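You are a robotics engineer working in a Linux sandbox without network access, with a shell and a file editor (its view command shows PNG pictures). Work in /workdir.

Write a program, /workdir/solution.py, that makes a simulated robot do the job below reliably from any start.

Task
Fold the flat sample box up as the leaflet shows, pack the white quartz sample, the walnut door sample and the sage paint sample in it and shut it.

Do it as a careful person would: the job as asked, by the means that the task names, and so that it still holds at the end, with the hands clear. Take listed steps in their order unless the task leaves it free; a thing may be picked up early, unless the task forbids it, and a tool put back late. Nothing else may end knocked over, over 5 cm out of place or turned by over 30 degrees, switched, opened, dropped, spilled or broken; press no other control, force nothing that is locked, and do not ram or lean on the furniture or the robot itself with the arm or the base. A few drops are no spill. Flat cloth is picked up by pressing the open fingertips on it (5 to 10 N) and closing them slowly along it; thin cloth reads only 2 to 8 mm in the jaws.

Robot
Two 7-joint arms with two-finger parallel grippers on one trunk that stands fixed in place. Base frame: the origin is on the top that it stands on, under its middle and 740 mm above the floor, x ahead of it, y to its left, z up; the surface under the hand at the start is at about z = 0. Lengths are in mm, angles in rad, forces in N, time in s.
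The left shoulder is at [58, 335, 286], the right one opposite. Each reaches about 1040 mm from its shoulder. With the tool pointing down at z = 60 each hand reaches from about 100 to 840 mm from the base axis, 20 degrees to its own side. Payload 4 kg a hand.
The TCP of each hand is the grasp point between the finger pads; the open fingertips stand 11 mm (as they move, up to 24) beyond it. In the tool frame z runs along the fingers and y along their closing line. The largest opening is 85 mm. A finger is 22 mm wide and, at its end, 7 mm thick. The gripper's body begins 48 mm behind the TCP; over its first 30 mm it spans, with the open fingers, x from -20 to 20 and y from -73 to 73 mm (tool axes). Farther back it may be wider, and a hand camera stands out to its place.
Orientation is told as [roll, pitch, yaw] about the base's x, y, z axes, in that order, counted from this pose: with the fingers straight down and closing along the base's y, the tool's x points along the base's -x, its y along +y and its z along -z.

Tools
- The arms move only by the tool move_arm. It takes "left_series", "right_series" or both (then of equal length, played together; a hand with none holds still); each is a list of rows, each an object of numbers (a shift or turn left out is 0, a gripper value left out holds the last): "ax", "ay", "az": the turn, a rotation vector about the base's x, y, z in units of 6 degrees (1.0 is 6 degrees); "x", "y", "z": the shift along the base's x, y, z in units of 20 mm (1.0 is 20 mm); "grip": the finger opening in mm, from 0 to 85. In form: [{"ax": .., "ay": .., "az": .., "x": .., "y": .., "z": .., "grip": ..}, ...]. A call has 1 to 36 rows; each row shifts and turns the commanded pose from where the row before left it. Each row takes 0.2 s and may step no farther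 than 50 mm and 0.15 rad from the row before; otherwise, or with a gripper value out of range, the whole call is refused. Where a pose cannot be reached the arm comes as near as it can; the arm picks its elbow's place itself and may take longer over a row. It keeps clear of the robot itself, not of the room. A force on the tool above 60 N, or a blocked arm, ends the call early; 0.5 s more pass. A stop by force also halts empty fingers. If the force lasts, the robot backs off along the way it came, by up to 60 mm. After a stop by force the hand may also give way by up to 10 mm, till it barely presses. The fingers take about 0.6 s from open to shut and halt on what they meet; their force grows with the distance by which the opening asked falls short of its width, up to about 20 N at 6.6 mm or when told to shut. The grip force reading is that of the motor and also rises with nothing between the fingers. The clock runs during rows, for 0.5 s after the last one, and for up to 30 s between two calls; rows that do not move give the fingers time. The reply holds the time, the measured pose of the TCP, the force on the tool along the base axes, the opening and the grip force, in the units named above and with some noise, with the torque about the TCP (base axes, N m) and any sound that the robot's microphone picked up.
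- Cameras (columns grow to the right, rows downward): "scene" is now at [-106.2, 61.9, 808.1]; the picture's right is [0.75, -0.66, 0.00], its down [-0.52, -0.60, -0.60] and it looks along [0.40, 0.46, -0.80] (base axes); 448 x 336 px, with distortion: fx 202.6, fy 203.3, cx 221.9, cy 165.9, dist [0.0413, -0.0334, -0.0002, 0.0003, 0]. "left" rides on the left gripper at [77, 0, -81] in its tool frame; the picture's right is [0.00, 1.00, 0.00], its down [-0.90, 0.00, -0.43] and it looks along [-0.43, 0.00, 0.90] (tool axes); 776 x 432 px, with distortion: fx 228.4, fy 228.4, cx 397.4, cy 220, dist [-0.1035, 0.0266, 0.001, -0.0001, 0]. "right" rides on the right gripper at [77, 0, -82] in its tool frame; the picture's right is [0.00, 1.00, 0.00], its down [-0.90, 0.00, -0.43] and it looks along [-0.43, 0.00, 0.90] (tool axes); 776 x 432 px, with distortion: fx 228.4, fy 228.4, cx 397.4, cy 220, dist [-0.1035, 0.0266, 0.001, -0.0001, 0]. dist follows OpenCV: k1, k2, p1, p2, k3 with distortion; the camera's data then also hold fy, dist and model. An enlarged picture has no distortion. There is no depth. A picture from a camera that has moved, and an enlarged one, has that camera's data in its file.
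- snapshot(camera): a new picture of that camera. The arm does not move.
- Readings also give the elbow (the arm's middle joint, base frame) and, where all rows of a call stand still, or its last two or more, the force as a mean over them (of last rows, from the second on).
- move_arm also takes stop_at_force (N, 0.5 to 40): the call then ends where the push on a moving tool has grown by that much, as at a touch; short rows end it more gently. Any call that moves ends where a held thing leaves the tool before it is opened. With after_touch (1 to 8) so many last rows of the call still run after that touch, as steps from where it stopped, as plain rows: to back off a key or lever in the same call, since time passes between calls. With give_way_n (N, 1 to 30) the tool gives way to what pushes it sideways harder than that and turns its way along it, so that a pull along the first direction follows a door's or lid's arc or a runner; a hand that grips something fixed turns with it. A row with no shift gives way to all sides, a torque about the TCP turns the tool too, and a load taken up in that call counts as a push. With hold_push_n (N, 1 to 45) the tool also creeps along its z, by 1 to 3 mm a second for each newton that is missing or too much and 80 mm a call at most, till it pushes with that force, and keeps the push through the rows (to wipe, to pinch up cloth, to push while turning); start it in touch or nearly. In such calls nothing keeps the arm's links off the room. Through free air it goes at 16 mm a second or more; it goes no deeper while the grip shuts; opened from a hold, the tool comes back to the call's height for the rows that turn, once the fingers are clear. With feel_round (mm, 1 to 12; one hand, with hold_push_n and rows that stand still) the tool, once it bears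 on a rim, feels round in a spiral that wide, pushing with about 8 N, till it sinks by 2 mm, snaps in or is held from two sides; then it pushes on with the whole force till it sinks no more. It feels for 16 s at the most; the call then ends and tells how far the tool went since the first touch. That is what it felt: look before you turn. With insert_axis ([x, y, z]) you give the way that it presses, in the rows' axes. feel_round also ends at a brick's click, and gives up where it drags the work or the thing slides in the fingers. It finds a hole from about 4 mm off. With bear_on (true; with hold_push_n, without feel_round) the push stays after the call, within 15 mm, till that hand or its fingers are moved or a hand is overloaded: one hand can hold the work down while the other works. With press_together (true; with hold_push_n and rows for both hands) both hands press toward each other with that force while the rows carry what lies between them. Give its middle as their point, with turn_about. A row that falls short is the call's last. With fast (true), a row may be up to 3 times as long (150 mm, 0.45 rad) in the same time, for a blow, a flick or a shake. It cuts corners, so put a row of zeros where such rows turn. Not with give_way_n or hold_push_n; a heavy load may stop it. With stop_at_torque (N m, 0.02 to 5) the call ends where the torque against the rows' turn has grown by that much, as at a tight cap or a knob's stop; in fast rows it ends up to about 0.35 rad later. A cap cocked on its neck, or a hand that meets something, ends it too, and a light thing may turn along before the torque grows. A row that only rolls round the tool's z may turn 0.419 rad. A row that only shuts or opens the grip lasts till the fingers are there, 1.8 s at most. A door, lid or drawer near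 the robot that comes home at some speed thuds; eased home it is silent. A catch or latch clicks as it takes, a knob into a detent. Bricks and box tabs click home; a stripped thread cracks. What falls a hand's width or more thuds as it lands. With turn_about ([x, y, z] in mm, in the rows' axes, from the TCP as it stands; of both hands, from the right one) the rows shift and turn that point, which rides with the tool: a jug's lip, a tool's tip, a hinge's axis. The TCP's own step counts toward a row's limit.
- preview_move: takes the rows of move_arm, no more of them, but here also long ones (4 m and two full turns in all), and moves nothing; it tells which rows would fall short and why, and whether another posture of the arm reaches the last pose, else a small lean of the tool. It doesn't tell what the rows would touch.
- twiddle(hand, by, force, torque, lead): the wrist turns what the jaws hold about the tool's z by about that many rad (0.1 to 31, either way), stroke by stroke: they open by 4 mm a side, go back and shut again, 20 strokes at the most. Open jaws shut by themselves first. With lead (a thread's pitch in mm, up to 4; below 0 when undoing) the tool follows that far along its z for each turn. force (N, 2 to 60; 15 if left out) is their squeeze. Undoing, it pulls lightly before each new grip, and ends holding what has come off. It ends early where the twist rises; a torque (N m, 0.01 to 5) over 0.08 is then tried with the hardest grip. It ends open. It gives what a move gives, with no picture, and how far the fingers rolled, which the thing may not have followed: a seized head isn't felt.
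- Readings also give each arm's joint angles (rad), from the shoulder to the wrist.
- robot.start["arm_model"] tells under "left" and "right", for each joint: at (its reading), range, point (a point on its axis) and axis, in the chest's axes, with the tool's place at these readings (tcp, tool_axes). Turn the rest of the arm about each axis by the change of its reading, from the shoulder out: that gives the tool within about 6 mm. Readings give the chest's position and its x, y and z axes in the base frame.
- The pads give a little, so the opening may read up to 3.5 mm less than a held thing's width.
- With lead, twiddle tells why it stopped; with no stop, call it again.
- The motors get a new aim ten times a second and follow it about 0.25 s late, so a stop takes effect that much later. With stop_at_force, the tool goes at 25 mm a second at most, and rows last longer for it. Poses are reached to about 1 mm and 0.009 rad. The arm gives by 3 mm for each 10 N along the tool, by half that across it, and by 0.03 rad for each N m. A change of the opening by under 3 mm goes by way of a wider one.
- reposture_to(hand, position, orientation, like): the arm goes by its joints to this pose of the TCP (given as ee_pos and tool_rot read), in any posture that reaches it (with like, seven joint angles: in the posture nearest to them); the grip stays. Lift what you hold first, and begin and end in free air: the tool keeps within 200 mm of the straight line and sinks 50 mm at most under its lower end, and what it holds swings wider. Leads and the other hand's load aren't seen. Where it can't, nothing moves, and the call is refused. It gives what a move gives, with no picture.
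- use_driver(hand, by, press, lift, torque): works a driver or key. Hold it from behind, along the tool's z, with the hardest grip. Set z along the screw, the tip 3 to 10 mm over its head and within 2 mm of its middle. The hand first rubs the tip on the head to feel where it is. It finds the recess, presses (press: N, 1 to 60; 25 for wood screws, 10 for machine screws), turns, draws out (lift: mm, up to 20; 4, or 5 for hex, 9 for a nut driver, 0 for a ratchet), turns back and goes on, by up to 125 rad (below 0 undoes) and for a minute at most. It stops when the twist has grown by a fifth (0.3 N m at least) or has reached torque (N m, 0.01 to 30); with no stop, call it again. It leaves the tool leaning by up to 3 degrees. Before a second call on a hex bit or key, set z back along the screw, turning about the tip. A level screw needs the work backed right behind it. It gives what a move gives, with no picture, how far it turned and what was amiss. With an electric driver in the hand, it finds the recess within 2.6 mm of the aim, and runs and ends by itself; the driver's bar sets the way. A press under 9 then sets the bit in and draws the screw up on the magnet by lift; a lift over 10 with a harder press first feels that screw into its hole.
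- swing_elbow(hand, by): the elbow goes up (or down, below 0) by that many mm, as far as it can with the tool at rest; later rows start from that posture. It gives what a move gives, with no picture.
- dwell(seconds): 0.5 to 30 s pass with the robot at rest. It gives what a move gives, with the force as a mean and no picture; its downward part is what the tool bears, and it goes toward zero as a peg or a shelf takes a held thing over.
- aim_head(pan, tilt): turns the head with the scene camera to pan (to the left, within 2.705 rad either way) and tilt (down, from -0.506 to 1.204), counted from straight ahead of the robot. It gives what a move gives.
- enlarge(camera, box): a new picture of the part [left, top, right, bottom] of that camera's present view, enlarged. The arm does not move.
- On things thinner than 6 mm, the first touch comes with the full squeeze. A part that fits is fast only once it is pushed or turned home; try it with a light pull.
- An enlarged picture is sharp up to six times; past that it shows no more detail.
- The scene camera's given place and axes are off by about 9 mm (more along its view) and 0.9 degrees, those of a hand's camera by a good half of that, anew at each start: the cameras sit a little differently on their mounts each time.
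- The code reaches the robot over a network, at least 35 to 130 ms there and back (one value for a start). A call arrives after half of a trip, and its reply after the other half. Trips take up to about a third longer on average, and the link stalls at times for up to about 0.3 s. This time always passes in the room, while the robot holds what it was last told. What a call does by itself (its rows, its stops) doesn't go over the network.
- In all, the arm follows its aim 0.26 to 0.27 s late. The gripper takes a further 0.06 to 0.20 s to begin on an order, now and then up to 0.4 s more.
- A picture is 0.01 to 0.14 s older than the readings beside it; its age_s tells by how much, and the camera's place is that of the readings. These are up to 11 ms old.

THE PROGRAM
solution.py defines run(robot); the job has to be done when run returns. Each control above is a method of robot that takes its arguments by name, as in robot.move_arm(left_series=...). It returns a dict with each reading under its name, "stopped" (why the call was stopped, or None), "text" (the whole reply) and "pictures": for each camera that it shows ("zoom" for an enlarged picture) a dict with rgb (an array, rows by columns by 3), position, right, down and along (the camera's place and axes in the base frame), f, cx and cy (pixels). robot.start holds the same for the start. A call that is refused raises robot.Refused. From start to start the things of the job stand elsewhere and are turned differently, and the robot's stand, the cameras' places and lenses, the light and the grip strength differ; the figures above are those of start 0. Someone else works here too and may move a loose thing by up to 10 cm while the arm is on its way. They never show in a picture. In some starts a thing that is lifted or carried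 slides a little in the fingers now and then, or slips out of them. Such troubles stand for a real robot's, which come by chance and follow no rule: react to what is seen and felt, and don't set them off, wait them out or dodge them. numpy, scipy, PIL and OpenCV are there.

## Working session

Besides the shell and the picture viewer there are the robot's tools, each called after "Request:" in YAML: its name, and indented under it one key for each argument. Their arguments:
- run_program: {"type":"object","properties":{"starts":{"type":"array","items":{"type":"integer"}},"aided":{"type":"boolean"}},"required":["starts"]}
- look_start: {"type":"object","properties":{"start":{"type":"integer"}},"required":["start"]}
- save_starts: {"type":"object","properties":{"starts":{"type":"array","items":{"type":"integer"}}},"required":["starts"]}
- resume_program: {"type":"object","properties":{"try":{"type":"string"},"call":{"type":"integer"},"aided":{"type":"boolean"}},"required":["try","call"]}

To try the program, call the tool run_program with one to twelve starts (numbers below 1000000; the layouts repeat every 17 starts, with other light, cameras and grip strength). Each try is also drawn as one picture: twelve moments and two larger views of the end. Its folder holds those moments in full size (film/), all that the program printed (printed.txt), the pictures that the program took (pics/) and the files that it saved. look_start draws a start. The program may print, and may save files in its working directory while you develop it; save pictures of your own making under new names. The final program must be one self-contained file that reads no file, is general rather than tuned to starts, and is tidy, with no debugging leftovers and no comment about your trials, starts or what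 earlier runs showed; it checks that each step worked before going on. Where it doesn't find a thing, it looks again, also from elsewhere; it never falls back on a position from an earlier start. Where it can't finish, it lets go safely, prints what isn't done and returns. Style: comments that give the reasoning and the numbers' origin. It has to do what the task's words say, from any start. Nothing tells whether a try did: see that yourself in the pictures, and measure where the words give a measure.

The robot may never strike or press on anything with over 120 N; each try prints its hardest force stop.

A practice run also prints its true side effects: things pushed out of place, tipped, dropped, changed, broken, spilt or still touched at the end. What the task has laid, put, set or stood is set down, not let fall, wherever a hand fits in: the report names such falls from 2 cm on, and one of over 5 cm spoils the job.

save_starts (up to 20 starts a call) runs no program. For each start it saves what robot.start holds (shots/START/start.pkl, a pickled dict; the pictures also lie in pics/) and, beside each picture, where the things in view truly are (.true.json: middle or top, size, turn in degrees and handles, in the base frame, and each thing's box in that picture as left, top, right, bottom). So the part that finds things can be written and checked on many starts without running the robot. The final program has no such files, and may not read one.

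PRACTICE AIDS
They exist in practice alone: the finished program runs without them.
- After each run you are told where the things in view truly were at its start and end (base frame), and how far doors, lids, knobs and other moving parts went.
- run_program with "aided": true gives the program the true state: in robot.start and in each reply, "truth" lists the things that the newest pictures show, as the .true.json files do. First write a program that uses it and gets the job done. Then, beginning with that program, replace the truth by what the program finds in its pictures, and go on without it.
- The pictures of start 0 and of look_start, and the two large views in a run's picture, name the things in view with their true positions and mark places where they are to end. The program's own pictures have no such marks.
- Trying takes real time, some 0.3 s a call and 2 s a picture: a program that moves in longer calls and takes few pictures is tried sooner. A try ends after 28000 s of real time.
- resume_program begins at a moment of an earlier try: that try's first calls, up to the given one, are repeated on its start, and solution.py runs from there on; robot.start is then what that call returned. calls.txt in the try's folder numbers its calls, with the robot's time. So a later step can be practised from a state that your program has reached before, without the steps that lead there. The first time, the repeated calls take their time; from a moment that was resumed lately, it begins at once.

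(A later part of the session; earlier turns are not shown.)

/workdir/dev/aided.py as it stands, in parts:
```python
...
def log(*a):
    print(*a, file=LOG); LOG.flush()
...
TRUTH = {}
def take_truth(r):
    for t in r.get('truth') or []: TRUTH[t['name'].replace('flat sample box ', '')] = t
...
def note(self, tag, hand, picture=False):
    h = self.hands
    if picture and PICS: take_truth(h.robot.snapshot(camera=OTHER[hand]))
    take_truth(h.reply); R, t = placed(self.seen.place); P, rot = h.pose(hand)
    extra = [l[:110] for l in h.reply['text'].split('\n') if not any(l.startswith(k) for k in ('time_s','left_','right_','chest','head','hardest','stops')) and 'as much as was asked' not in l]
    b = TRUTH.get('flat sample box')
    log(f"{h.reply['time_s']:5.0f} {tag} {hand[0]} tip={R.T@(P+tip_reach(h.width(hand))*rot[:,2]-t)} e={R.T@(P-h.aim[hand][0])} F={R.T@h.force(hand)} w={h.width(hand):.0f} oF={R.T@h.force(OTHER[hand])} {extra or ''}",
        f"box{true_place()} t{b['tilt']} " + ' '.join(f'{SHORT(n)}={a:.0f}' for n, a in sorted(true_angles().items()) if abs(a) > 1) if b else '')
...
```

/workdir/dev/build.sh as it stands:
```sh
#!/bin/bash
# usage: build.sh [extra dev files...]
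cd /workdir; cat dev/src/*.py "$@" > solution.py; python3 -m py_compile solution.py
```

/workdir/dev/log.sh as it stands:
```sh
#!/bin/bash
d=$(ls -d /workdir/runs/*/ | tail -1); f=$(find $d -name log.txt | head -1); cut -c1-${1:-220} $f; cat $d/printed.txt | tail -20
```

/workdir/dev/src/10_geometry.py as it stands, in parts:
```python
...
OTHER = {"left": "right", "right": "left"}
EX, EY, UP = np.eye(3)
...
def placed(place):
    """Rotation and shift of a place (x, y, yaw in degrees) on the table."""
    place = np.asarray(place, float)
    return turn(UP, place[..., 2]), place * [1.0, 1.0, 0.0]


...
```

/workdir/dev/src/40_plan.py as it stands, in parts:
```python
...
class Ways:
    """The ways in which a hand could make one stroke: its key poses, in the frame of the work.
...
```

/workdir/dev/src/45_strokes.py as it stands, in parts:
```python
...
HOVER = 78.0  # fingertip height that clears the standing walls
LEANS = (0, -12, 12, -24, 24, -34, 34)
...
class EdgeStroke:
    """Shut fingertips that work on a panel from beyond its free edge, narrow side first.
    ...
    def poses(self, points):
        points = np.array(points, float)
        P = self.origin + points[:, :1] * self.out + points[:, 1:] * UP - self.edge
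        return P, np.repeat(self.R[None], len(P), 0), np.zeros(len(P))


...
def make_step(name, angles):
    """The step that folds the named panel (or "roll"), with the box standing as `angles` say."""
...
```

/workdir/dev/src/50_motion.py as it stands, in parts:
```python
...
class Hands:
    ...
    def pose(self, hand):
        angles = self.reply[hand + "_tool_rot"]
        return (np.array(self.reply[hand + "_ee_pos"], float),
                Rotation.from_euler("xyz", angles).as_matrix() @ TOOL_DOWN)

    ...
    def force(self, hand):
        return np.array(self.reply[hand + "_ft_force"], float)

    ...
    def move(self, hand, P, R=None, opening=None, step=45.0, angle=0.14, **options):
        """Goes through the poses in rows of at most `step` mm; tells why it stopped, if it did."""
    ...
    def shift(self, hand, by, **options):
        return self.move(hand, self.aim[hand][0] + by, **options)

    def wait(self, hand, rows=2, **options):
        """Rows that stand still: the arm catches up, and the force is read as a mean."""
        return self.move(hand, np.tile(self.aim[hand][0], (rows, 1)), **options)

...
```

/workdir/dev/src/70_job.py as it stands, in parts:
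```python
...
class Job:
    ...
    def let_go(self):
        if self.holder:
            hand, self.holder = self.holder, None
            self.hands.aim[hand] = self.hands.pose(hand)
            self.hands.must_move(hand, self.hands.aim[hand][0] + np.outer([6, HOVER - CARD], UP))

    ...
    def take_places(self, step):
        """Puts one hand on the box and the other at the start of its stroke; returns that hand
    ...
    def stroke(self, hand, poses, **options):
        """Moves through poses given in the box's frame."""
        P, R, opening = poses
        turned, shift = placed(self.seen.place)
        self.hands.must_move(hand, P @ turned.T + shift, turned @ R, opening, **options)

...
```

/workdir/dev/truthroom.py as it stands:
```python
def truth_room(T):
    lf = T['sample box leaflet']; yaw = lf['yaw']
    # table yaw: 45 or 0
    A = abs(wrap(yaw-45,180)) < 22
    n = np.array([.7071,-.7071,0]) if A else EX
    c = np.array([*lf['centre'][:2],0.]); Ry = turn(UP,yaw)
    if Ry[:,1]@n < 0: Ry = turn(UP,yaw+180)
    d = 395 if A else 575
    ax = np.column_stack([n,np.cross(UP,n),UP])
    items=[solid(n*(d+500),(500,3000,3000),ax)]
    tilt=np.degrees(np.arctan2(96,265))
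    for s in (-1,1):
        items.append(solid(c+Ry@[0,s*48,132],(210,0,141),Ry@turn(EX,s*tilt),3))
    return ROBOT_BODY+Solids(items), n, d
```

```bash
cd /workdir; dev/log.sh 260
```

```text
== left side
   21 edge r tip=[ -49.6 -153.8   -0.1] e=[0. 0. 0.] F=[-0.5 -0.7 -1.2] w=0 oF=[-6.  -1.1 41.8] ["right joints allow a turn about the tool's z of: [4.538, -2.967]"] box[312. 362.  18.] t0 
   23 push r tip=[ -49.8 -153.5    0.2] e=[ -0.  -10.1   0.9] F=[ -4.5 -16.5   7. ] w=0 oF=[-6.2  0.6 40.5] ["right joints allow a turn about the tool's z of: [4.363, -2.793]"] box[312. 362.  18.] t0 
   26 arc r tip=[ -50.2 -126.8   36.6] e=[-0.6 -1.  -0.2] F=[-0.3  0.3  0.3] w=0 oF=[-5.6  4.2 39.4] ["right joints allow a turn about the tool's z of: [4.363, -2.793]"] box[311. 364.  17.] t0 
   28 released r tip=[ -50.4 -172.4   40.9] e=[-0.8 -0.9  0.1] F=[0.2 0.6 0.3] w=0 oF=[-4.7  3.1 38.3] ["right joints allow a turn about the tool's z of: [4.538, -2.967]"] box[311. 364.  17.] t0 
   35 deepest r tip=[-50.6 -74.   22.2] e=[-0.6 -0.4 -0.6] F=[ 0.3 -0.2  0.2] w=0 oF=[-4.4  2.8 38.4] ["right joints allow a turn about the tool's z of: [4.189, -2.793]"] box[311. 364.  17.] t0 ls=3
   36 done r tip=[ -50.2 -105.   108.4] e=[-0.3 -1.4  0.5] F=[ 0.4 -0.3 -0.5] w=0 oF=[-4.7  3.9 39.6] ["right joints allow a turn about the tool's z of: [4.189, -2.793]"] box[311. 364.  17.] t0 ls=3
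== right side
   59 edge l tip=[ 49.3 166.4   0.3] e=[0. 0. 0.] F=[-0.4  1.1 -0.3] w=0 oF=[ -6.9 -10.3  38.5] ["left joints allow a turn about the tool's z of: [5.585, -3.142]"] box[313. 369.  17.] t0 ls=3
   61 push l tip=[ 49.2 155.8  -0.1] e=[-0.1  0.4  0.3] F=[-0.3  0.5  1.8] w=0 oF=[-7.  -9.7 39.6] ["left joints allow a turn about the tool's z of: [5.585, -3.142]"] box[313. 370.  17.] t0 ls=3
   63 push l tip=[ 50.  153.7  -0. ] e=[0.6 4.4 0.4] F=[-2.   8.9  2.2] w=0 oF=[ -6.7 -10.1  38.8] ["left joints allow a turn about the tool's z of: [5.585, -2.967]"] box[313. 370.  17.] t0 ls=3
   65 push l tip=[ 53.5 151.4   0.2] e=[3.9 8.3 0.6] F=[ 2.3 15.9  1.3] w=0 oF=[ -5.7 -10.2  38.6] ["left joints allow a turn about the tool's z of: [5.585, -2.967]"] box[315. 369.  16.] t0 ls=3
   69 arc l tip=[ 54.5 131.1  41.2] e=[4.9 7.1 3.7] F=[ 2.3 13.4  9.8] w=0 oF=[-6.1 -9.5 38.4] ["left joints allow a turn about the tool's z of: [5.585, -2.967]"] box[316. 368.  15.] t0 ls=3 rs=53
   70 released l tip=[ 49.9 169.1  40.1] e=[ 0.5  0.8 -1.4] F=[-0.1 -1.   0.6] w=0 oF=[-5.5 -9.7 38.3] ["left joints allow a turn about the tool's z of: [5.411, -2.967]"] box[316. 368.  15.] t0 ls=3 rs=23
   77 deepest l tip=[51.5 75.9 26. ] e=[1.5 2.5 3.1] F=[-2.3  5.3  8. ] w=0 oF=[ -4.5 -10.   38.3] ["left joints allow a turn about the tool's z of: [5.934, -2.793]"] box[316. 369.  15.] t0 ls=3 rbe=-3 rfe=-3 rs=136
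   79 done l tip=[ 50.6 103.7 107.6] e=[ 0.5  0.2 -0.4] F=[0.5 0.7 0.2] w=0 oF=[-4.3 -8.6 38.5] ["left joints allow a turn about the tool's z of: [5.934, -2.793]"] box[316. 369.  15.] t0 ls=3 rs=69
== left front ear
   95 deepest l tip=[  60.7 -115.9   25.2] e=[-0.3 -0.4  0.2] F=[ 0.1  0.2 -0.3] w=0 oF=[-2.6 -7.8 38.7] ["left joints allow a turn about the tool's z of: [2.269, -4.014]"] box[316. 370.  15.] t0 ls=3 rs=69
   97 done l tip=[ 112.7 -114.8   78.4] e=[0.2 0.  0.4] F=[ 0.1 -0.   0. ] w=0 oF=[-2.2 -7.  38.1] ["left joints allow a turn about the tool's z of: [2.094, -4.538]"] box[316. 370.  15.] t0 ls=3 rs=69
== left back ear
  127 deepest r tip=[ -60.9 -115.6   23.8] e=[ 0.  -0.2 -1.1] F=[-0.3 -0.7 -0.5] w=0 oF=[-5.9  0.2 39.6] ["right joints allow a turn about the tool's z of: [1.745, -5.411]"] box[316. 367.  15.] t0 ls=3 rs=68
  129 done r tip=[-112.  -114.6   78. ] e=[0.4 0.1 0.1] F=[-0.2 -0.8  0.9] w=0 oF=[-5.9 -0.8 39. ] ["right joints allow a turn about the tool's z of: [1.745, -5.411]"] box[316. 367.  15.] t0 ls=2 rs=68
== right front ear
  163 deepest l tip=[64.3 74.6 25.8] e=[ 0.5 -0.2  0.8] F=[ 0.9 -1.2 -0.5] w=0 oF=[-5.6 -9.9 38.3] ["left joints allow a turn about the tool's z of: [3.316, -5.061]"] box[318. 373.  15.] t0 ls=2 rfe=156 rs=62
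  165 done l tip=[110.8  67.1  78.2] e=[-0.1  0.5  0.2] F=[ 0.3 -0.4  1. ] w=0 oF=[-6.5 -9.7 39.4] ["left joints allow a turn about the tool's z of: [3.316, -4.887]"] box[318. 373.  15.] t0 ls=2 rfe=80 rs=62
== right back ear
  176 deepest l tip=[-63.9  78.2  29.2] e=[ 0.3  0.1 -0.6] F=[-0.8 -0.1  0.9] w=0 oF=[-4.9 -7.6 38.9] ["left joints allow a turn about the tool's z of: [5.061, -3.84]"] box[318. 374.  15.] t0 ls=2 rbe=158 rfe=79 rs=60
  178 done l tip=[-116.4   71.3   78.4] e=[0.7 0.1 0.4] F=[ 0.6 -0.2 -0.3] w=0 oF=[-4.7 -7.8 37.8] ["left joints allow a turn about the tool's z of: [5.236, -4.014]"] box[318. 374.  15.] t0 ls=2 rbe=80 rfe=79 rs=53
== front wall
  188 edge l tip=[214.6   0.5  -0. ] e=[0. 0. 0.] F=[ 1.2 -0.7  0.7] w=0 oF=[-5.  -5.7 37.1] ["left joints allow a turn about the tool's z of: [4.014, -3.491]"] box[318. 374.  15.] t0 ls=2 rbe=80 rfe=79 rs=53
  191 push l tip=[214.1   0.7   2.7] e=[10.   0.2  3.4] F=[15.5  0.1 -0.6] w=0 oF=[-5.6 -6.5 37.8] ["left joints allow a turn about the tool's z of: [4.014, -3.491]"] box[318. 374.  15.] t0 ls=2 rbe=80 rfe=79 rs=53
  193 push l tip=[213.5   1.2   2.4] e=[11.4  0.7  3.1] F=[15.7  1.5  1. ] w=0 oF=[-6.1 -5.4 38.7] ["left joints allow a turn about the tool's z of: [4.014, -3.491]"] box[317. 375.  15.] t0 ls=2 rbe=80 rfe=79 rs=53
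  195 push l tip=[213.3   1.9   3.3] e=[12.9  1.3  4. ] F=[17.   0.8  1. ] w=0 oF=[-5.3 -6.6 38.1] ["left joints allow a turn about the tool's z of: [4.014, -3.665]"] box[317. 375.  15.] t0 iw=1 ls=2 rbe=80 rfe=79 rs=53 wt=1
  198 arc l tip=[189.2   1.3  43.2] e=[6.4 0.8 4.5] F=[8.6 1.9 7.1] w=0 oF=[-5.6 -7.1 37.8] ["left joints allow a turn about the tool's z of: [4.189, -3.84]"] box[317. 375.  15.] t0 iw=44 ls=2 rbe=80 rfe=79 rs=53 wt=17
  199 released l tip=[231.4  -0.2  41.5] e=[-0.8 -0.6 -1.2] F=[ 0.1  0.4 -0.7] w=0 oF=[-6.2 -7.4 39. ] ["left joints allow a turn about the tool's z of: [4.014, -3.665]"] box[317. 375.  15.] t0 iw=18 ls=2 rbe=80 rfe=79 rs=53 wt=4
  207 deepest l tip=[70.6 -0.5 60.7] e=[-0.7 -0.4  2.7] F=[-0.6  0.7  6.8] w=0 oF=[-5.5 -4.8 38.3] ["left joints allow a turn about the tool's z of: [4.363, -4.014]"] box[317. 375.  15.] t0 fw=106 iw=51 ls=2 rbe=80 rfe=136 rs=61 wt=13
  209 done l tip=[101.7  -0.5 108.4] e=[ 0.4 -0.4  0.4] F=[ 0.1 -0.3  0.3] w=0 oF=[-5.5 -6.5 39.5] ["left joints allow a turn about the tool's z of: [4.363, -3.84]"] box[317. 375.  15.] t0 fw=51 iw=32 ls=2 rbe=80 rfe=80 rs=61 wt=6
== roll
  220 roll 0 l tip=[179.9   1.3  72.6] e=[ 0.2  1.4 -0.7] F=[ 1.4  0.2 -0.7] w=56 oF=[-6.7 -6.3 38. ] ["left joints allow a turn about the tool's z of: [1.92, -2.793]"] box[317. 375.  15.] t0 fw=51 iw=31 ls=2 rbe=80 rfe=79 rs=61 wt=6
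  221 roll 1 l tip=[175.2   0.7  54.6] e=[-0.4  0.7 -0.8] F=[-1.4 -0.2 -0.8] w=56 oF=[-5.  -5.6 38.5] ["left joints allow a turn about the tool's z of: [2.094, -2.618]"] box[317. 375.  15.] t0 fw=51 iw=31 ls=2 rbe=80 rfe=79 rs=61 wt=6
  224 roll 2 l tip=[122.6   1.4  61.2] e=[ 1.   1.5 -0.2] F=[ 0.3 -0.3  0.3] w=56 oF=[-5.6 -5.6 39.6] ["left joints allow a turn about the tool's z of: [2.269, -3.142]"] box[317. 376.  15.] t0 fw=77 iw=33 ls=2 rbe=80 rfe=83 rs=61 wt=7
  226 roll 3 l tip=[85.7  1.  55.7] e=[0.8 1.  1.5] F=[-0.4  0.9  1.8] w=54 oF=[-4.7 -4.5 39. ] ["left joints allow a turn about the tool's z of: [2.443, -3.316]"] box[317. 376.  15.] t0 fw=98 iw=41 ls=2 rbe=80 rfe=113 rs=63 wt=10
  228 roll 4 l tip=[79.4  1.  49.3] e=[1.1 0.9 6. ] F=[ 1.2 -0.7 13.2] w=52 oF=[-4.6 -6.1 38.1] ["left joints allow a turn about the tool's z of: [2.618, -4.363]"] box[317. 376.  15.] t0 fw=102 iw=52 ls=2 rbe=80 rfe=128 rs=68 wt=14
  230 roll 5 l tip=[78.5  1.2 50.8] e=[-0.7  0.7 18.4] F=[-4.6  0.9 45.3] w=48 oF=[-4.5 -5.  37.5] ["left joints allow a turn about the tool's z of: [2.618, -5.411]"] box[317. 376.  15.] t0 fw=102 iw=54 ls=2 rbe=80 rfe=135 rs=71 wt=20
TROUBLE the left hand was stopped: stopped in row 3 (left hand): the force on the tool passed its limit at 65 N (the readings are from after the stop); the commanded pose is now the measured one
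  232 trouble l tip=[73.7  1.3 54.9] e=[0. 0. 0.] F=[-0.2  0.7  6.6] w=32 oF=[-0.6 -1.7  3.3] ["left joints allow a turn about the tool's z of: [2.618, -5.236]", 'stopped in row 3 (left hand): the force on the tool passed its limit at 65 N (the readings are fr
  232 trouble r tip=[-49.1 -45.4   3. ] e=[1.5 3.6 0.7] F=[-0.6 -1.7  3.3] w=0 oF=[-0.2  0.7  6.6] ["left joints allow a turn about the tool's z of: [2.618, -5.236]", 'stopped in row 3 (left hand): the force on the tool passed its limit at 65 N (the readings a
```

```bash
cd /workdir && sed -i "s/if not any(l.startswith(k) for k in ('time_s'/if 'joints allow' not in l and not any(l.startswith(k) for k in ('time_s'/" dev/aided.py && cat > dev/run2.py <<'EOF'
Eyes = TrueEyes
PICS = False
FLOOR_SPOTS = [(0,45)]
def run(robot):
    job = Job(robot); hands = job.hands
    name='left side'
    step = make_step(name, {})
    step.work = Ways(lambda *c: EdgeStroke(name,*c).poses([(72,78),(72,0),(0,36),(-30,20),(-30,88)]), [(abs(l)*.1,(0,l,f)) for l in LEANS for f in (-1,1)])
    hand, choice = job.take_places(step); log(choice)
    edge = EdgeStroke(name,*choice); out = placed(job.seen.place)[0]@edge.out; H = OTHER[hand]
    for _ in range(2):
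        f = hands.force(H)*[1,1,0]; d = (f + 9*out)*0.6
        hands.move(H, [hands.aim[H][0]+d]*6, hold_push_n=44, bear_on=True, insert_axis=[0,0,-1])
        job.note('prop', hand)
    def ang():
        take_truth(hands.reply); return TRUTH[name]['now']
    job.stroke(hand, edge.poses([(68, HOVER), (68, 12)]), step=30.0)
    hands.shift(hand, -18 * UP, step=3.0, stop_at_force=3.0); job.note('table',hand)
    z0 = hands.pose(hand)[0][2]
    hands.shift(hand, -0.7 * UP - 36 * out, step=3.0, stop_at_force=5.0); job.note('edge',hand)
    p0 = hands.pose(hand)[0]; p0[2]=z0-0.7
    for pre, rise, step in ((7,7,7),(10,7,7),(14,7,7),(14,7,1.5),(14,11,11),(14,15,15)):
        hands.move(hand, [p0+6*out+3*UP, p0+3*out], step=8); hands.move(hand, [p0-pre*out]*3, step=5)
        job.note(f'pre{pre}', hand); za = hands.pose(hand)[0][2]
        hands.shift(hand, rise*UP - rise**2/100*out, step=step)
        s=''
        for k in range(4):
            a=ang(); s+=f" | {hands.reply['time_s']:.1f} z={hands.pose(hand)[0][2]-z0:.1f} edge={50*np.sin(np.radians(a))+1.5-1.5*np.cos(np.radians(a)):.1f} F={hands.force(hand)@out:.1f},{hands.force(hand)[2]:.1f}"
            hands.wait(hand)
        log(s)
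        hands.move(hand, p0+8*out+rise*UP, step=15); log('   rest',ang())
    job.let_go()
EOF
dev/build.sh dev/truthroom.py dev/aided.py dev/run2.py
```

```text
(no output)
```

Request:
run_program:
  starts: [9,4]
  aided: true

```text
start 9: the program ran to its end; ended at 93 s after 66 calls; force stops 0; side effects: none; picture: runs/019_start9/film.png
truly, at the start (base frame, mm): flat sample box middle [312.0, 362.0, 2.0], turned 108.0 degrees; white quartz sample middle [632.0, 616.0, 10.0], turned -45.0 degrees; flat sample box inside top [310.0, 361.0, 3.0], turned 108.0 degrees; walnut door sample middle [423.0, 663.0, 10.0], turned 16.0 degrees; sage paint sample middle [600.0, 354.0, 10.0], turned -135.0 degrees; sample box leaflet middle [364.0, 30.0, 133.0], turned -142.0 degrees; flat sample box right front ear middle [392.0, 511.0, 2.0], turned to -0.0 degrees (shut 90.0, open 0.0); flat sample box wall top middle [456.0, 408.0, 2.0], turned to -0.0 degrees (shut 90.0, open 0.0); flat sample box front wall middle [428.0, 399.0, 2.0], turned to -0.0 degrees (shut 90.0, open 0.0); flat sample box inner wall middle [483.0, 417.0, 2.0], turned to 0.0 degrees (shut 90.0, open 0.0); flat sample box right side middle [276.0, 473.0, 2.0], turned to 0.0 degrees (shut 90.0, open 0.0); flat sample box left front ear middle [465.0, 288.0, 2.0], turned to -0.0 degrees (shut 90.0, open 0.0); flat sample box left side middle [348.0, 250.0, 2.0], turned to 0.0 degrees (shut 90.0, open 0.0); flat sample box left back ear middle [233.0, 213.0, 2.0], turned to 0.0 degrees (shut 90.0, open 0.0); flat sample box right back ear middle [160.0, 435.0, 2.0], turned to 0.0 degrees (shut 90.0, open 0.0); flat sample box back wall middle [196.0, 324.0, 2.0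], turned to -0.0 degrees (shut 90.0, open 0.0)
truly, at the end (base frame, mm): flat sample box middle [313.0, 361.0, 2.0], turned 108.0 degrees; white quartz sample middle [632.0, 616.0, 10.0], turned -45.0 degrees; flat sample box inside top [311.0, 360.0, 3.0], turned 108.0 degrees; walnut door sample middle [423.0, 663.0, 10.0], turned 16.0 degrees; sage paint sample middle [600.0, 354.0, 10.0], turned -135.0 degrees; flat sample box left side middle [349.0, 250.0, 2.0], turned to 0.0 degrees (shut 90.0, open 0.0); flat sample box right side middle [276.0, 472.0, 2.0], turned to 0.1 degrees (shut 90.0, open 0.0); flat sample box left back ear middle [233.0, 212.0, 2.0], turned to 0.0 degrees (shut 90.0, open 0.0); flat sample box left front ear middle [465.0, 288.0, 2.0], turned to 0.0 degrees (shut 90.0, open 0.0); flat sample box front wall middle [429.0, 399.0, 2.0], turned to 0.0 degrees (shut 90.0, open 0.0); flat sample box back wall middle [196.0, 323.0, 2.0], turned to 0.0 degrees (shut 90.0, open 0.0); flat sample box right back ear middle [160.0, 434.0, 2.0], turned to 0.1 degrees (shut 90.0, open 0.0); sample box leaflet middle [364.0, 30.0, 133.0], turned -142.0 degrees; flat sample box wall top middle [456.0, 408.0, 2.0], turned to -0.0 degrees (shut 90.0, open 0.0); flat sample box inner wall middle [483.0, 417.0, 2.0], turned to -0.0 degrees (shut 90.0, open 0.0); flat sample box left lid wing middle [115.0, 183.0, 2.0], turned to -0.0 degrees (shut 90.0, open 0.0)
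truly, parts that move: flat sample box right front ear turns from 90 (shut) to 0 (open) degrees: -0 at the start, -0 to -0 on the way, 0 at the end; flat sample box wall top turns from 90 (shut) to 0 (open) degrees: -0 at the start, -0 to -0 on the way, -0 at the end; flat sample box front wall turns from 90 (shut) to 0 (open) degrees: -0 at the start, -0 to -0 on the way, 0 at the end; flat sample box inner wall turns from 90 (shut) to 0 (open) degrees: 0 at the start, 0 to 0 on the way, -0 at the end; flat sample box right side turns from 90 (shut) to 0 (open) degrees: 0 at the start, 0 to 0.1 on the way, 0.1 at the end; flat sample box left front ear turns from 90 (shut) to 0 (open) degrees: -0 at the start, -0 to -0 on the way, 0 at the end; flat sample box left side turns from 90 (shut) to 0 (open) degrees: 0 at the start, 0 to 7.7 on the way, 0 at the end; flat sample box left back ear turns from 90 (shut) to 0 (open) degrees: 0 at the start, 0 to 0.1 on the way, 0 at the end

start 4: the program ran to its end; ended at 89 s after 64 calls; force stops 0; side effects: none; picture: runs/019_start4/film.png
truly, at the start (base frame, mm): flat sample box middle [317.0, 380.0, 2.0], turned 113.0 degrees; white quartz sample middle [366.0, 665.0, 10.0], turned 52.0 degrees; flat sample box inside top [316.0, 379.0, 3.0], turned 113.0 degrees; walnut door sample middle [523.0, 580.0, 10.0], turned 104.0 degrees; sage paint sample middle [668.0, 421.0, 10.0], turned 148.0 degrees; sample box leaflet middle [493.0, 70.0, 133.0], turned -131.0 degrees; flat sample box right front ear middle [383.0, 536.0, 2.0], turned to -0.0 degrees (shut 90.0, open 0.0); flat sample box front wall middle [430.0, 428.0, 2.0], turned to -0.0 degrees (shut 90.0, open 0.0); flat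 sample box wall top middle [456.0, 440.0, 2.0], turned to -0.0 degrees (shut 90.0, open 0.0); flat sample box right side middle [271.0, 487.0, 2.0], turned to 0.0 degrees (shut 90.0, open 0.0); flat sample box inner wall middle [482.0, 451.0, 2.0], turned to 0.0 degrees (shut 90.0, open 0.0); flat sample box left back ear middle [252.0, 224.0, 2.0], turned to 0.0 degrees (shut 90.0, open 0.0); flat sample box left side middle [364.0, 272.0, 2.0], turned to 0.0 degrees (shut 90.0, open 0.0); flat sample box left front ear middle [476.0, 321.0, 2.0], turned to -0.0 degrees (shut 90.0, open 0.0); flat sample box right back ear middle [159.0, 439.0, 2.0], turned to 0.0 degrees (shut 90.0, open 0.0); flat sample box back wall middle [205.0, 331.0, 2.0], turned to -0.0 degrees (shut 90.0, open 0.0)
truly, at the end (base frame, mm): flat sample box middle [318.0, 378.0, 2.0], turned 113.0 degrees; white quartz sample middle [366.0, 665.0, 10.0], turned 52.0 degrees; flat sample box inside top [316.0, 378.0, 3.0], turned 113.0 degrees; walnut door sample middle [523.0, 580.0, 10.0], turned 104.0 degrees; sage paint sample middle [668.0, 421.0, 10.0], turned 148.0 degrees; flat sample box left side middle [364.0, 271.0, 2.0], turned to 0.0 degrees (shut 90.0, open 0.0); flat sample box right side middle [271.0, 486.0, 2.0], turned to 0.1 degrees (shut 90.0, open 0.0); flat sample box left back ear middle [253.0, 223.0, 2.0], turned to 0.0 degrees (shut 90.0, open 0.0); flat sample box left front ear middle [477.0, 320.0, 2.0], turned to -0.0 degrees (shut 90.0, open 0.0); flat sample box front wall middle [430.0, 427.0, 2.0], turned to 0.0 degrees (shut 90.0, open 0.0); flat sample box back wall middle [206.0, 330.0, 2.0], turned to 0.0 degrees (shut 90.0, open 0.0); flat sample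 box right front ear middle [383.0, 534.0, 2.0], turned to 0.0 degrees (shut 90.0, open 0.0); flat sample box right back ear middle [159.0, 437.0, 2.0], turned to 0.1 degrees (shut 90.0, open 0.0); flat sample box wall top middle [456.0, 439.0, 2.0], turned to -0.0 degrees (shut 90.0, open 0.0); sample box leaflet middle [493.0, 70.0, 133.0], turned -131.0 degrees; flat sample box inner wall middle [482.0, 450.0, 2.0], turned to -0.0 degrees (shut 90.0, open 0.0)
truly, parts that move: flat sample box right front ear turns from 90 (shut) to 0 (open) degrees: -0 at the start, -0 to -0 on the way, 0 at the end; flat sample box front wall turns from 90 (shut) to 0 (open) degrees: -0 at the start, -0 to -0 on the way, 0 at the end; flat sample box wall top turns from 90 (shut) to 0 (open) degrees: -0 at the start, -0 to -0 on the way, -0 at the end; flat sample box right side turns from 90 (shut) to 0 (open) degrees: 0 at the start, 0 to 0.1 on the way, 0.1 at the end; flat sample box inner wall turns from 90 (shut) to 0 (open) degrees: 0 at the start, 0 to 0 on the way, -0 at the end; flat sample box left back ear turns from 90 (shut) to 0 (open) degrees: 0 at the start, 0 to 0 on the way, 0 at the end; flat sample box left side turns from 90 (shut) to 0 (open) degrees: 0 at the start, 0 to 9.8 on the way, 0 at the end; flat sample box left front ear turns from 90 (shut) to 0 (open) degrees: -0 at the start, -0 to -0 on the way, -0 at the end
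```

```bash
cd /workdir; for d in $(ls -d runs/*/ | tail -2); do ls -l --time-style=full-iso $d/log.txt $d/solution.py | cut -c30-; cut -c1-200 $d/log.txt; tail -5 $d/printed.txt; done
```

```text
1 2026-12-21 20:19:05.316025403 +0000 runs/019_start4//log.txt
2 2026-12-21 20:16:45.300449421 +0000 runs/019_start4//solution.py
(0, 34, 1)
   26 prop r tip=[   0.3 -174.5   82.5] e=[ 0.1 -0.   0. ] F=[ 0.2  0.7 -0.5] w=0 oF=[-2.6  9.4 44.1]  box[317. 380.  23.] t0 
   28 prop r tip=[   0.3 -174.5   82.5] e=[ 0.1 -0.   0. ] F=[-0.1 -0.2  0. ] w=0 oF=[ 1.9 10.5 43.8]  box[317. 380.  23.] t0 
   32 table r tip=[  -0.2 -170.3    2.4] e=[0. 0. 0.] F=[-0.6  0.1 -0.6] w=0 oF=[ 0.8 10.8 43.7]  box[317. 379.  23.] t0 
   34 edge r tip=[  -0.8 -154.3    2.3] e=[0. 0. 0.] F=[-0.4 -1.2  0.6] w=0 oF=[ 1.  10.3 42.8]  box[317. 379.  23.] t0 
   36 pre7 r tip=[  -0.8 -154.1    2.5] e=[-0.  -6.6  0.8] F=[-2.1 -9.4  6. ] w=0 oF=[ 1.4 10.3 43.5]  box[317. 379.  23.] t0 
 | 37.2 z=1.7 edge=1.5 F=7.9,-0.1 | 38.2 z=1.7 edge=1.5 F=7.8,-0.3 | 39.2 z=1.7 edge=1.5 F=8.3,-0.9 | 40.2 z=1.7 edge=1.5 F=8.0,-0.5
   rest 1.3
   45 pre10 r tip=[  -0.7 -154.2    2.5] e=[ 0.1 -9.5  0.8] F=[ -6.6 -14.9   8.8] w=0 oF=[ 1.4 10.9 42.6]  box[318. 379.  23.] t0 ls=1
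 | 45.7 z=0.5 edge=1.7 F=10.1,-1.2 | 46.7 z=0.7 edge=1.9 F=10.9,-1.2 | 47.7 z=0.7 edge=1.9 F=10.2,-0.5 | 48.7 z=0.7 edge=1.9 F=10.3,-1.6
   rest 1.2
   53 pre14 r tip=[  -0.7 -154.2    2.6] e=[  0.1 -13.3   0.9] F=[ -7.8 -17.6   9.1] w=0 oF=[-0.1 10.2 42.9]  box[318. 379.  23.] t0 
 | 54.4 z=0.5 edge=1.0 F=14.9,0.7 | 55.4 z=0.5 edge=1.0 F=14.6,-0.1 | 56.4 z=0.5 edge=1.0 F=15.2,0.4 | 57.4 z=0.5 edge=1.0 F=14.7,0.4
   rest 1.2
   63 pre14 r tip=[  -0.7 -154.4    2.5] e=[  0.2 -13.6   0.8] F=[ -6.1 -17.    9.4] w=0 oF=[ 1.1 10.1 43.4]  box[318. 379.  23.] t0 
 | 64.5 z=0.4 edge=1.0 F=14.7,0.2 | 65.5 z=0.4 edge=1.0 F=14.7,-0.3 | 66.5 z=0.4 edge=1.0 F=14.0,-1.0 | 67.4 z=0.4 edge=1.0 F=15.4,-0.4
   rest 1.2
   73 pre14 r tip=[  -1.1 -154.2    2.3] e=[ -0.2 -13.4   0.7] F=[ -8.1 -18.8   9.3] w=0 oF=[ 1.1  9.8 43.4]  box[318. 379.  23.] t0 
 | 74.0 z=3.3 edge=4.0 F=16.8,0.4 | 75.0 z=3.3 edge=4.0 F=16.5,-0.8 | 76.0 z=3.3 edge=4.0 F=16.2,-0.8 | 77.0 z=3.3 edge=4.0 F=16.0,-1.2
   rest 0.7
   82 pre14 r tip=[  -0.5 -154.2    2.5] e=[  0.4 -13.4   0.9] F=[ -7.4 -17.1  10. ] w=0 oF=[ 0.7 10.1 42.9]  box[318. 379.  24.] t0 
 | 83.0 z=8.5 edge=8.5 F=14.9,-0.3 | 83.9 z=8.5 edge=8.5 F=14.8,-0.6 | 84.9 z=8.5 edge=8.5 F=14.2,-0.7 | 85.9 z=8.5 edge=8.5 F=14.2,-1.6
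   rest 0.0
5 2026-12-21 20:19:11.936078132 +0000 runs/019_start9//log.txt
2 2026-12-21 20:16:45.192207134 +0000 runs/019_start9//solution.py
(0, 34, -1)
   28 prop r tip=[   0.2 -174.    82.6] e=[0.4 0.2 0.1] F=[-0.9 -0.9  0.5] w=0 oF=[-1.   9.7 45. ]  box[312. 361.  18.] t0 
   30 prop r tip=[   0.2 -174.1   82.6] e=[0.3 0.1 0.1] F=[ 0.5 -0.2 -0.6] w=0 oF=[-1.5  9.  45.1]  box[312. 361.  18.] t0 
   33 table r tip=[  -0.5 -171.1    2.4] e=[0. 0. 0.] F=[ 0.9 -0.5  0.3] w=0 oF=[-1.   9.1 46. ]  box[312. 361.  18.] t0 
   36 edge r tip=[   0.4 -154.1    2.4] e=[0. 0. 0.] F=[-0.2 -0.8 -0.3] w=0 oF=[-1.2  8.6 44.4]  box[312. 361.  18.] t0 
   38 pre7 r tip=[   0.3 -153.9    2.3] e=[-0.  -6.7  0.7] F=[-3.1 -9.   6.1] w=0 oF=[-1.3  8.8 44.7]  box[312. 361.  18.] t0 
 | 39.3 z=2.5 edge=2.4 F=7.0,0.1 | 40.3 z=2.7 edge=2.5 F=7.0,-2.4 | 41.4 z=2.7 edge=2.5 F=6.6,-1.3 | 42.4 z=2.7 edge=2.5 F=6.8,-0.6
   rest 1.3
   47 pre10 r tip=[   0.2 -154.     2.4] e=[-0.1 -9.7  0.8] F=[ -6.2 -14.3   8.8] w=0 oF=[-1.9  7.8 44.4]  box[312. 361.  18.] t0 ls=1
 | 48.3 z=1.3 edge=2.3 F=11.3,-1.1 | 49.4 z=1.3 edge=2.3 F=10.9,-0.4 | 50.4 z=1.3 edge=2.3 F=10.8,-1.0 | 51.5 z=1.3 edge=2.3 F=10.7,-0.7
   rest 1.1
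   56 pre14 r tip=[  -0.2 -154.     2.3] e=[ -0.5 -13.4   0.7] F=[ -8.1 -18.6  11.1] w=0 oF=[-0.8  8.  44.1]  box[312. 361.  18.] t0 
 | 57.5 z=1.5 edge=2.2 F=14.6,0.3 | 58.6 z=1.5 edge=2.2 F=14.4,-0.5 | 59.6 z=1.5 edge=2.2 F=15.1,-0.3 | 60.7 z=1.5 edge=2.2 F=16.4,0.1
   rest 1.1
   66 pre14 r tip=[   1.  -153.8    2.3] e=[  0.7 -13.3   0.7] F=[ -7.1 -17.    9.8] w=0 oF=[-0.6  8.1 45.2]  box[312. 361.  18.] t0 
 | 67.6 z=0.6 edge=1.3 F=13.9,0.1 | 68.6 z=0.8 edge=1.4 F=15.0,0.0 | 69.7 z=0.8 edge=1.4 F=14.1,0.0 | 70.7 z=0.8 edge=1.4 F=14.0,-0.6
   rest 1.1
   76 pre14 r tip=[   0.4 -154.     2.5] e=[  0.1 -13.5   0.9] F=[ -6.3 -17.6   9.3] w=0 oF=[-0.5  7.9 44.7]  box[312. 362.  18.] t0 
 | 76.8 z=4.4 edge=4.9 F=15.0,-0.4 | 77.9 z=4.5 edge=5.0 F=14.2,-1.3 | 78.9 z=4.5 edge=5.0 F=13.6,-0.8 | 80.0 z=4.5 edge=5.0 F=13.9,-0.7
   rest 0.3
   85 pre14 r tip=[   0.2 -153.8    2.2] e=[ -0.1 -13.2   0.6] F=[ -7.4 -18.5  11.4] w=0 oF=[ 1.1  7.5 42.3]  box[312. 362.  18.] t0 
 | 86.3 z=6.7 edge=6.5 F=16.8,-0.6 | 87.3 z=6.7 edge=6.6 F=16.6,-0.8 | 88.4 z=6.7 edge=6.6 F=17.4,-0.7 | 89.4 z=6.8 edge=6.7 F=17.2,-0.5
   rest 0.0
```

```bash
cd /workdir && ls -la . dev dev/src && wc -l dev/src/*.py dev/*.py
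```

```text
.:
total 96
drwxr-xr-x  9 agent agent  4096 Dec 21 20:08 .
drwxr-xr-x 22 root  root   4096 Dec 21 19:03 ..
drwxr-xr-x  2 agent agent  4096 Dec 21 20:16 __pycache__
drwxr-xr-x  3 agent agent  4096 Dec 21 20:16 dev
drwxr-xr-x  2 agent agent  4096 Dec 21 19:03 pics
drwxr-xr-x 21 agent agent  4096 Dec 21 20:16 runs
drwxr-xr-x 18 agent agent  4096 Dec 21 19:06 shots
-rw-r--r--  1 agent agent 54682 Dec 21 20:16 solution.py
drwxr-xr-x  3 agent agent  4096 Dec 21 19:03 start0
drwxr-xr-x  2 agent agent  4096 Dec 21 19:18 tmp

dev:
total 68
drwxr-xr-x 3 agent agent 4096 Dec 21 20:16 .
drwxr-xr-x 9 agent agent 4096 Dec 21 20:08 ..
-rw-r--r-- 1 agent agent 2174 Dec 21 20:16 aided.py
-rw-r--r-- 1 agent agent  865 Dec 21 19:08 base.py
-rwxr-xr-x 1 agent agent  135 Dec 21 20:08 build.sh
-rw-r--r-- 1 agent agent 4176 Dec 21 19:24 exp.py
-rw-r--r-- 1 agent agent 1796 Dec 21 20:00 kin0.py
-rwxr-xr-x 1 agent agent  141 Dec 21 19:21 log.sh
-rw-r--r-- 1 agent agent  944 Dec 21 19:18 mont.py
-rw-r--r-- 1 agent agent  499 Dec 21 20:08 run1.py
-rw-r--r-- 1 agent agent 1781 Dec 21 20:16 run2.py
drwxr-xr-x 2 agent agent 4096 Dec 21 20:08 src
-rw-r--r-- 1 agent agent  769 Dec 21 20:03 t_kin.py
-rw-r--r-- 1 agent agent 1029 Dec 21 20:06 t_plan.py
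-rw-r--r-- 1 agent agent  586 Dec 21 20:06 truthroom.py
-rw-r--r-- 1 agent agent 1451 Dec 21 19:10 vis.py

dev/src:
total 68
drwxr-xr-x 2 agent agent  4096 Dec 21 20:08 .
drwxr-xr-x 3 agent agent  4096 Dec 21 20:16 ..
-rw-r--r-- 1 agent agent  3128 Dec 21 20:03 10_geometry.py
-rw-r--r-- 1 agent agent  7562 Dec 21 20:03 20_arm.py
-rw-r--r-- 1 agent agent  4155 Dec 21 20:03 30_box.py
-rw-r--r-- 1 agent agent  9387 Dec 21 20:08 40_plan.py
-rw-r--r-- 1 agent agent  7990 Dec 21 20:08 45_strokes.py
-rw-r--r-- 1 agent agent  6235 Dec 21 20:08 50_motion.py
-rw-r--r-- 1 agent agent 11684 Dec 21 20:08 70_job.py
   86 dev/src/10_geometry.py
  142 dev/src/20_arm.py
   95 dev/src/30_box.py
  191 dev/src/40_plan.py
  173 dev/src/45_strokes.py
  129 dev/src/50_motion.py
  237 dev/src/70_job.py
   37 dev/aided.py
   17 dev/base.py
   74 dev/exp.py
   34 dev/kin0.py
   18 dev/mont.py
   13 dev/run1.py
   32 dev/run2.py
   12 dev/t_kin.py
   19 dev/t_plan.py
   14 dev/truthroom.py
   29 dev/vis.py
 1352 total
```

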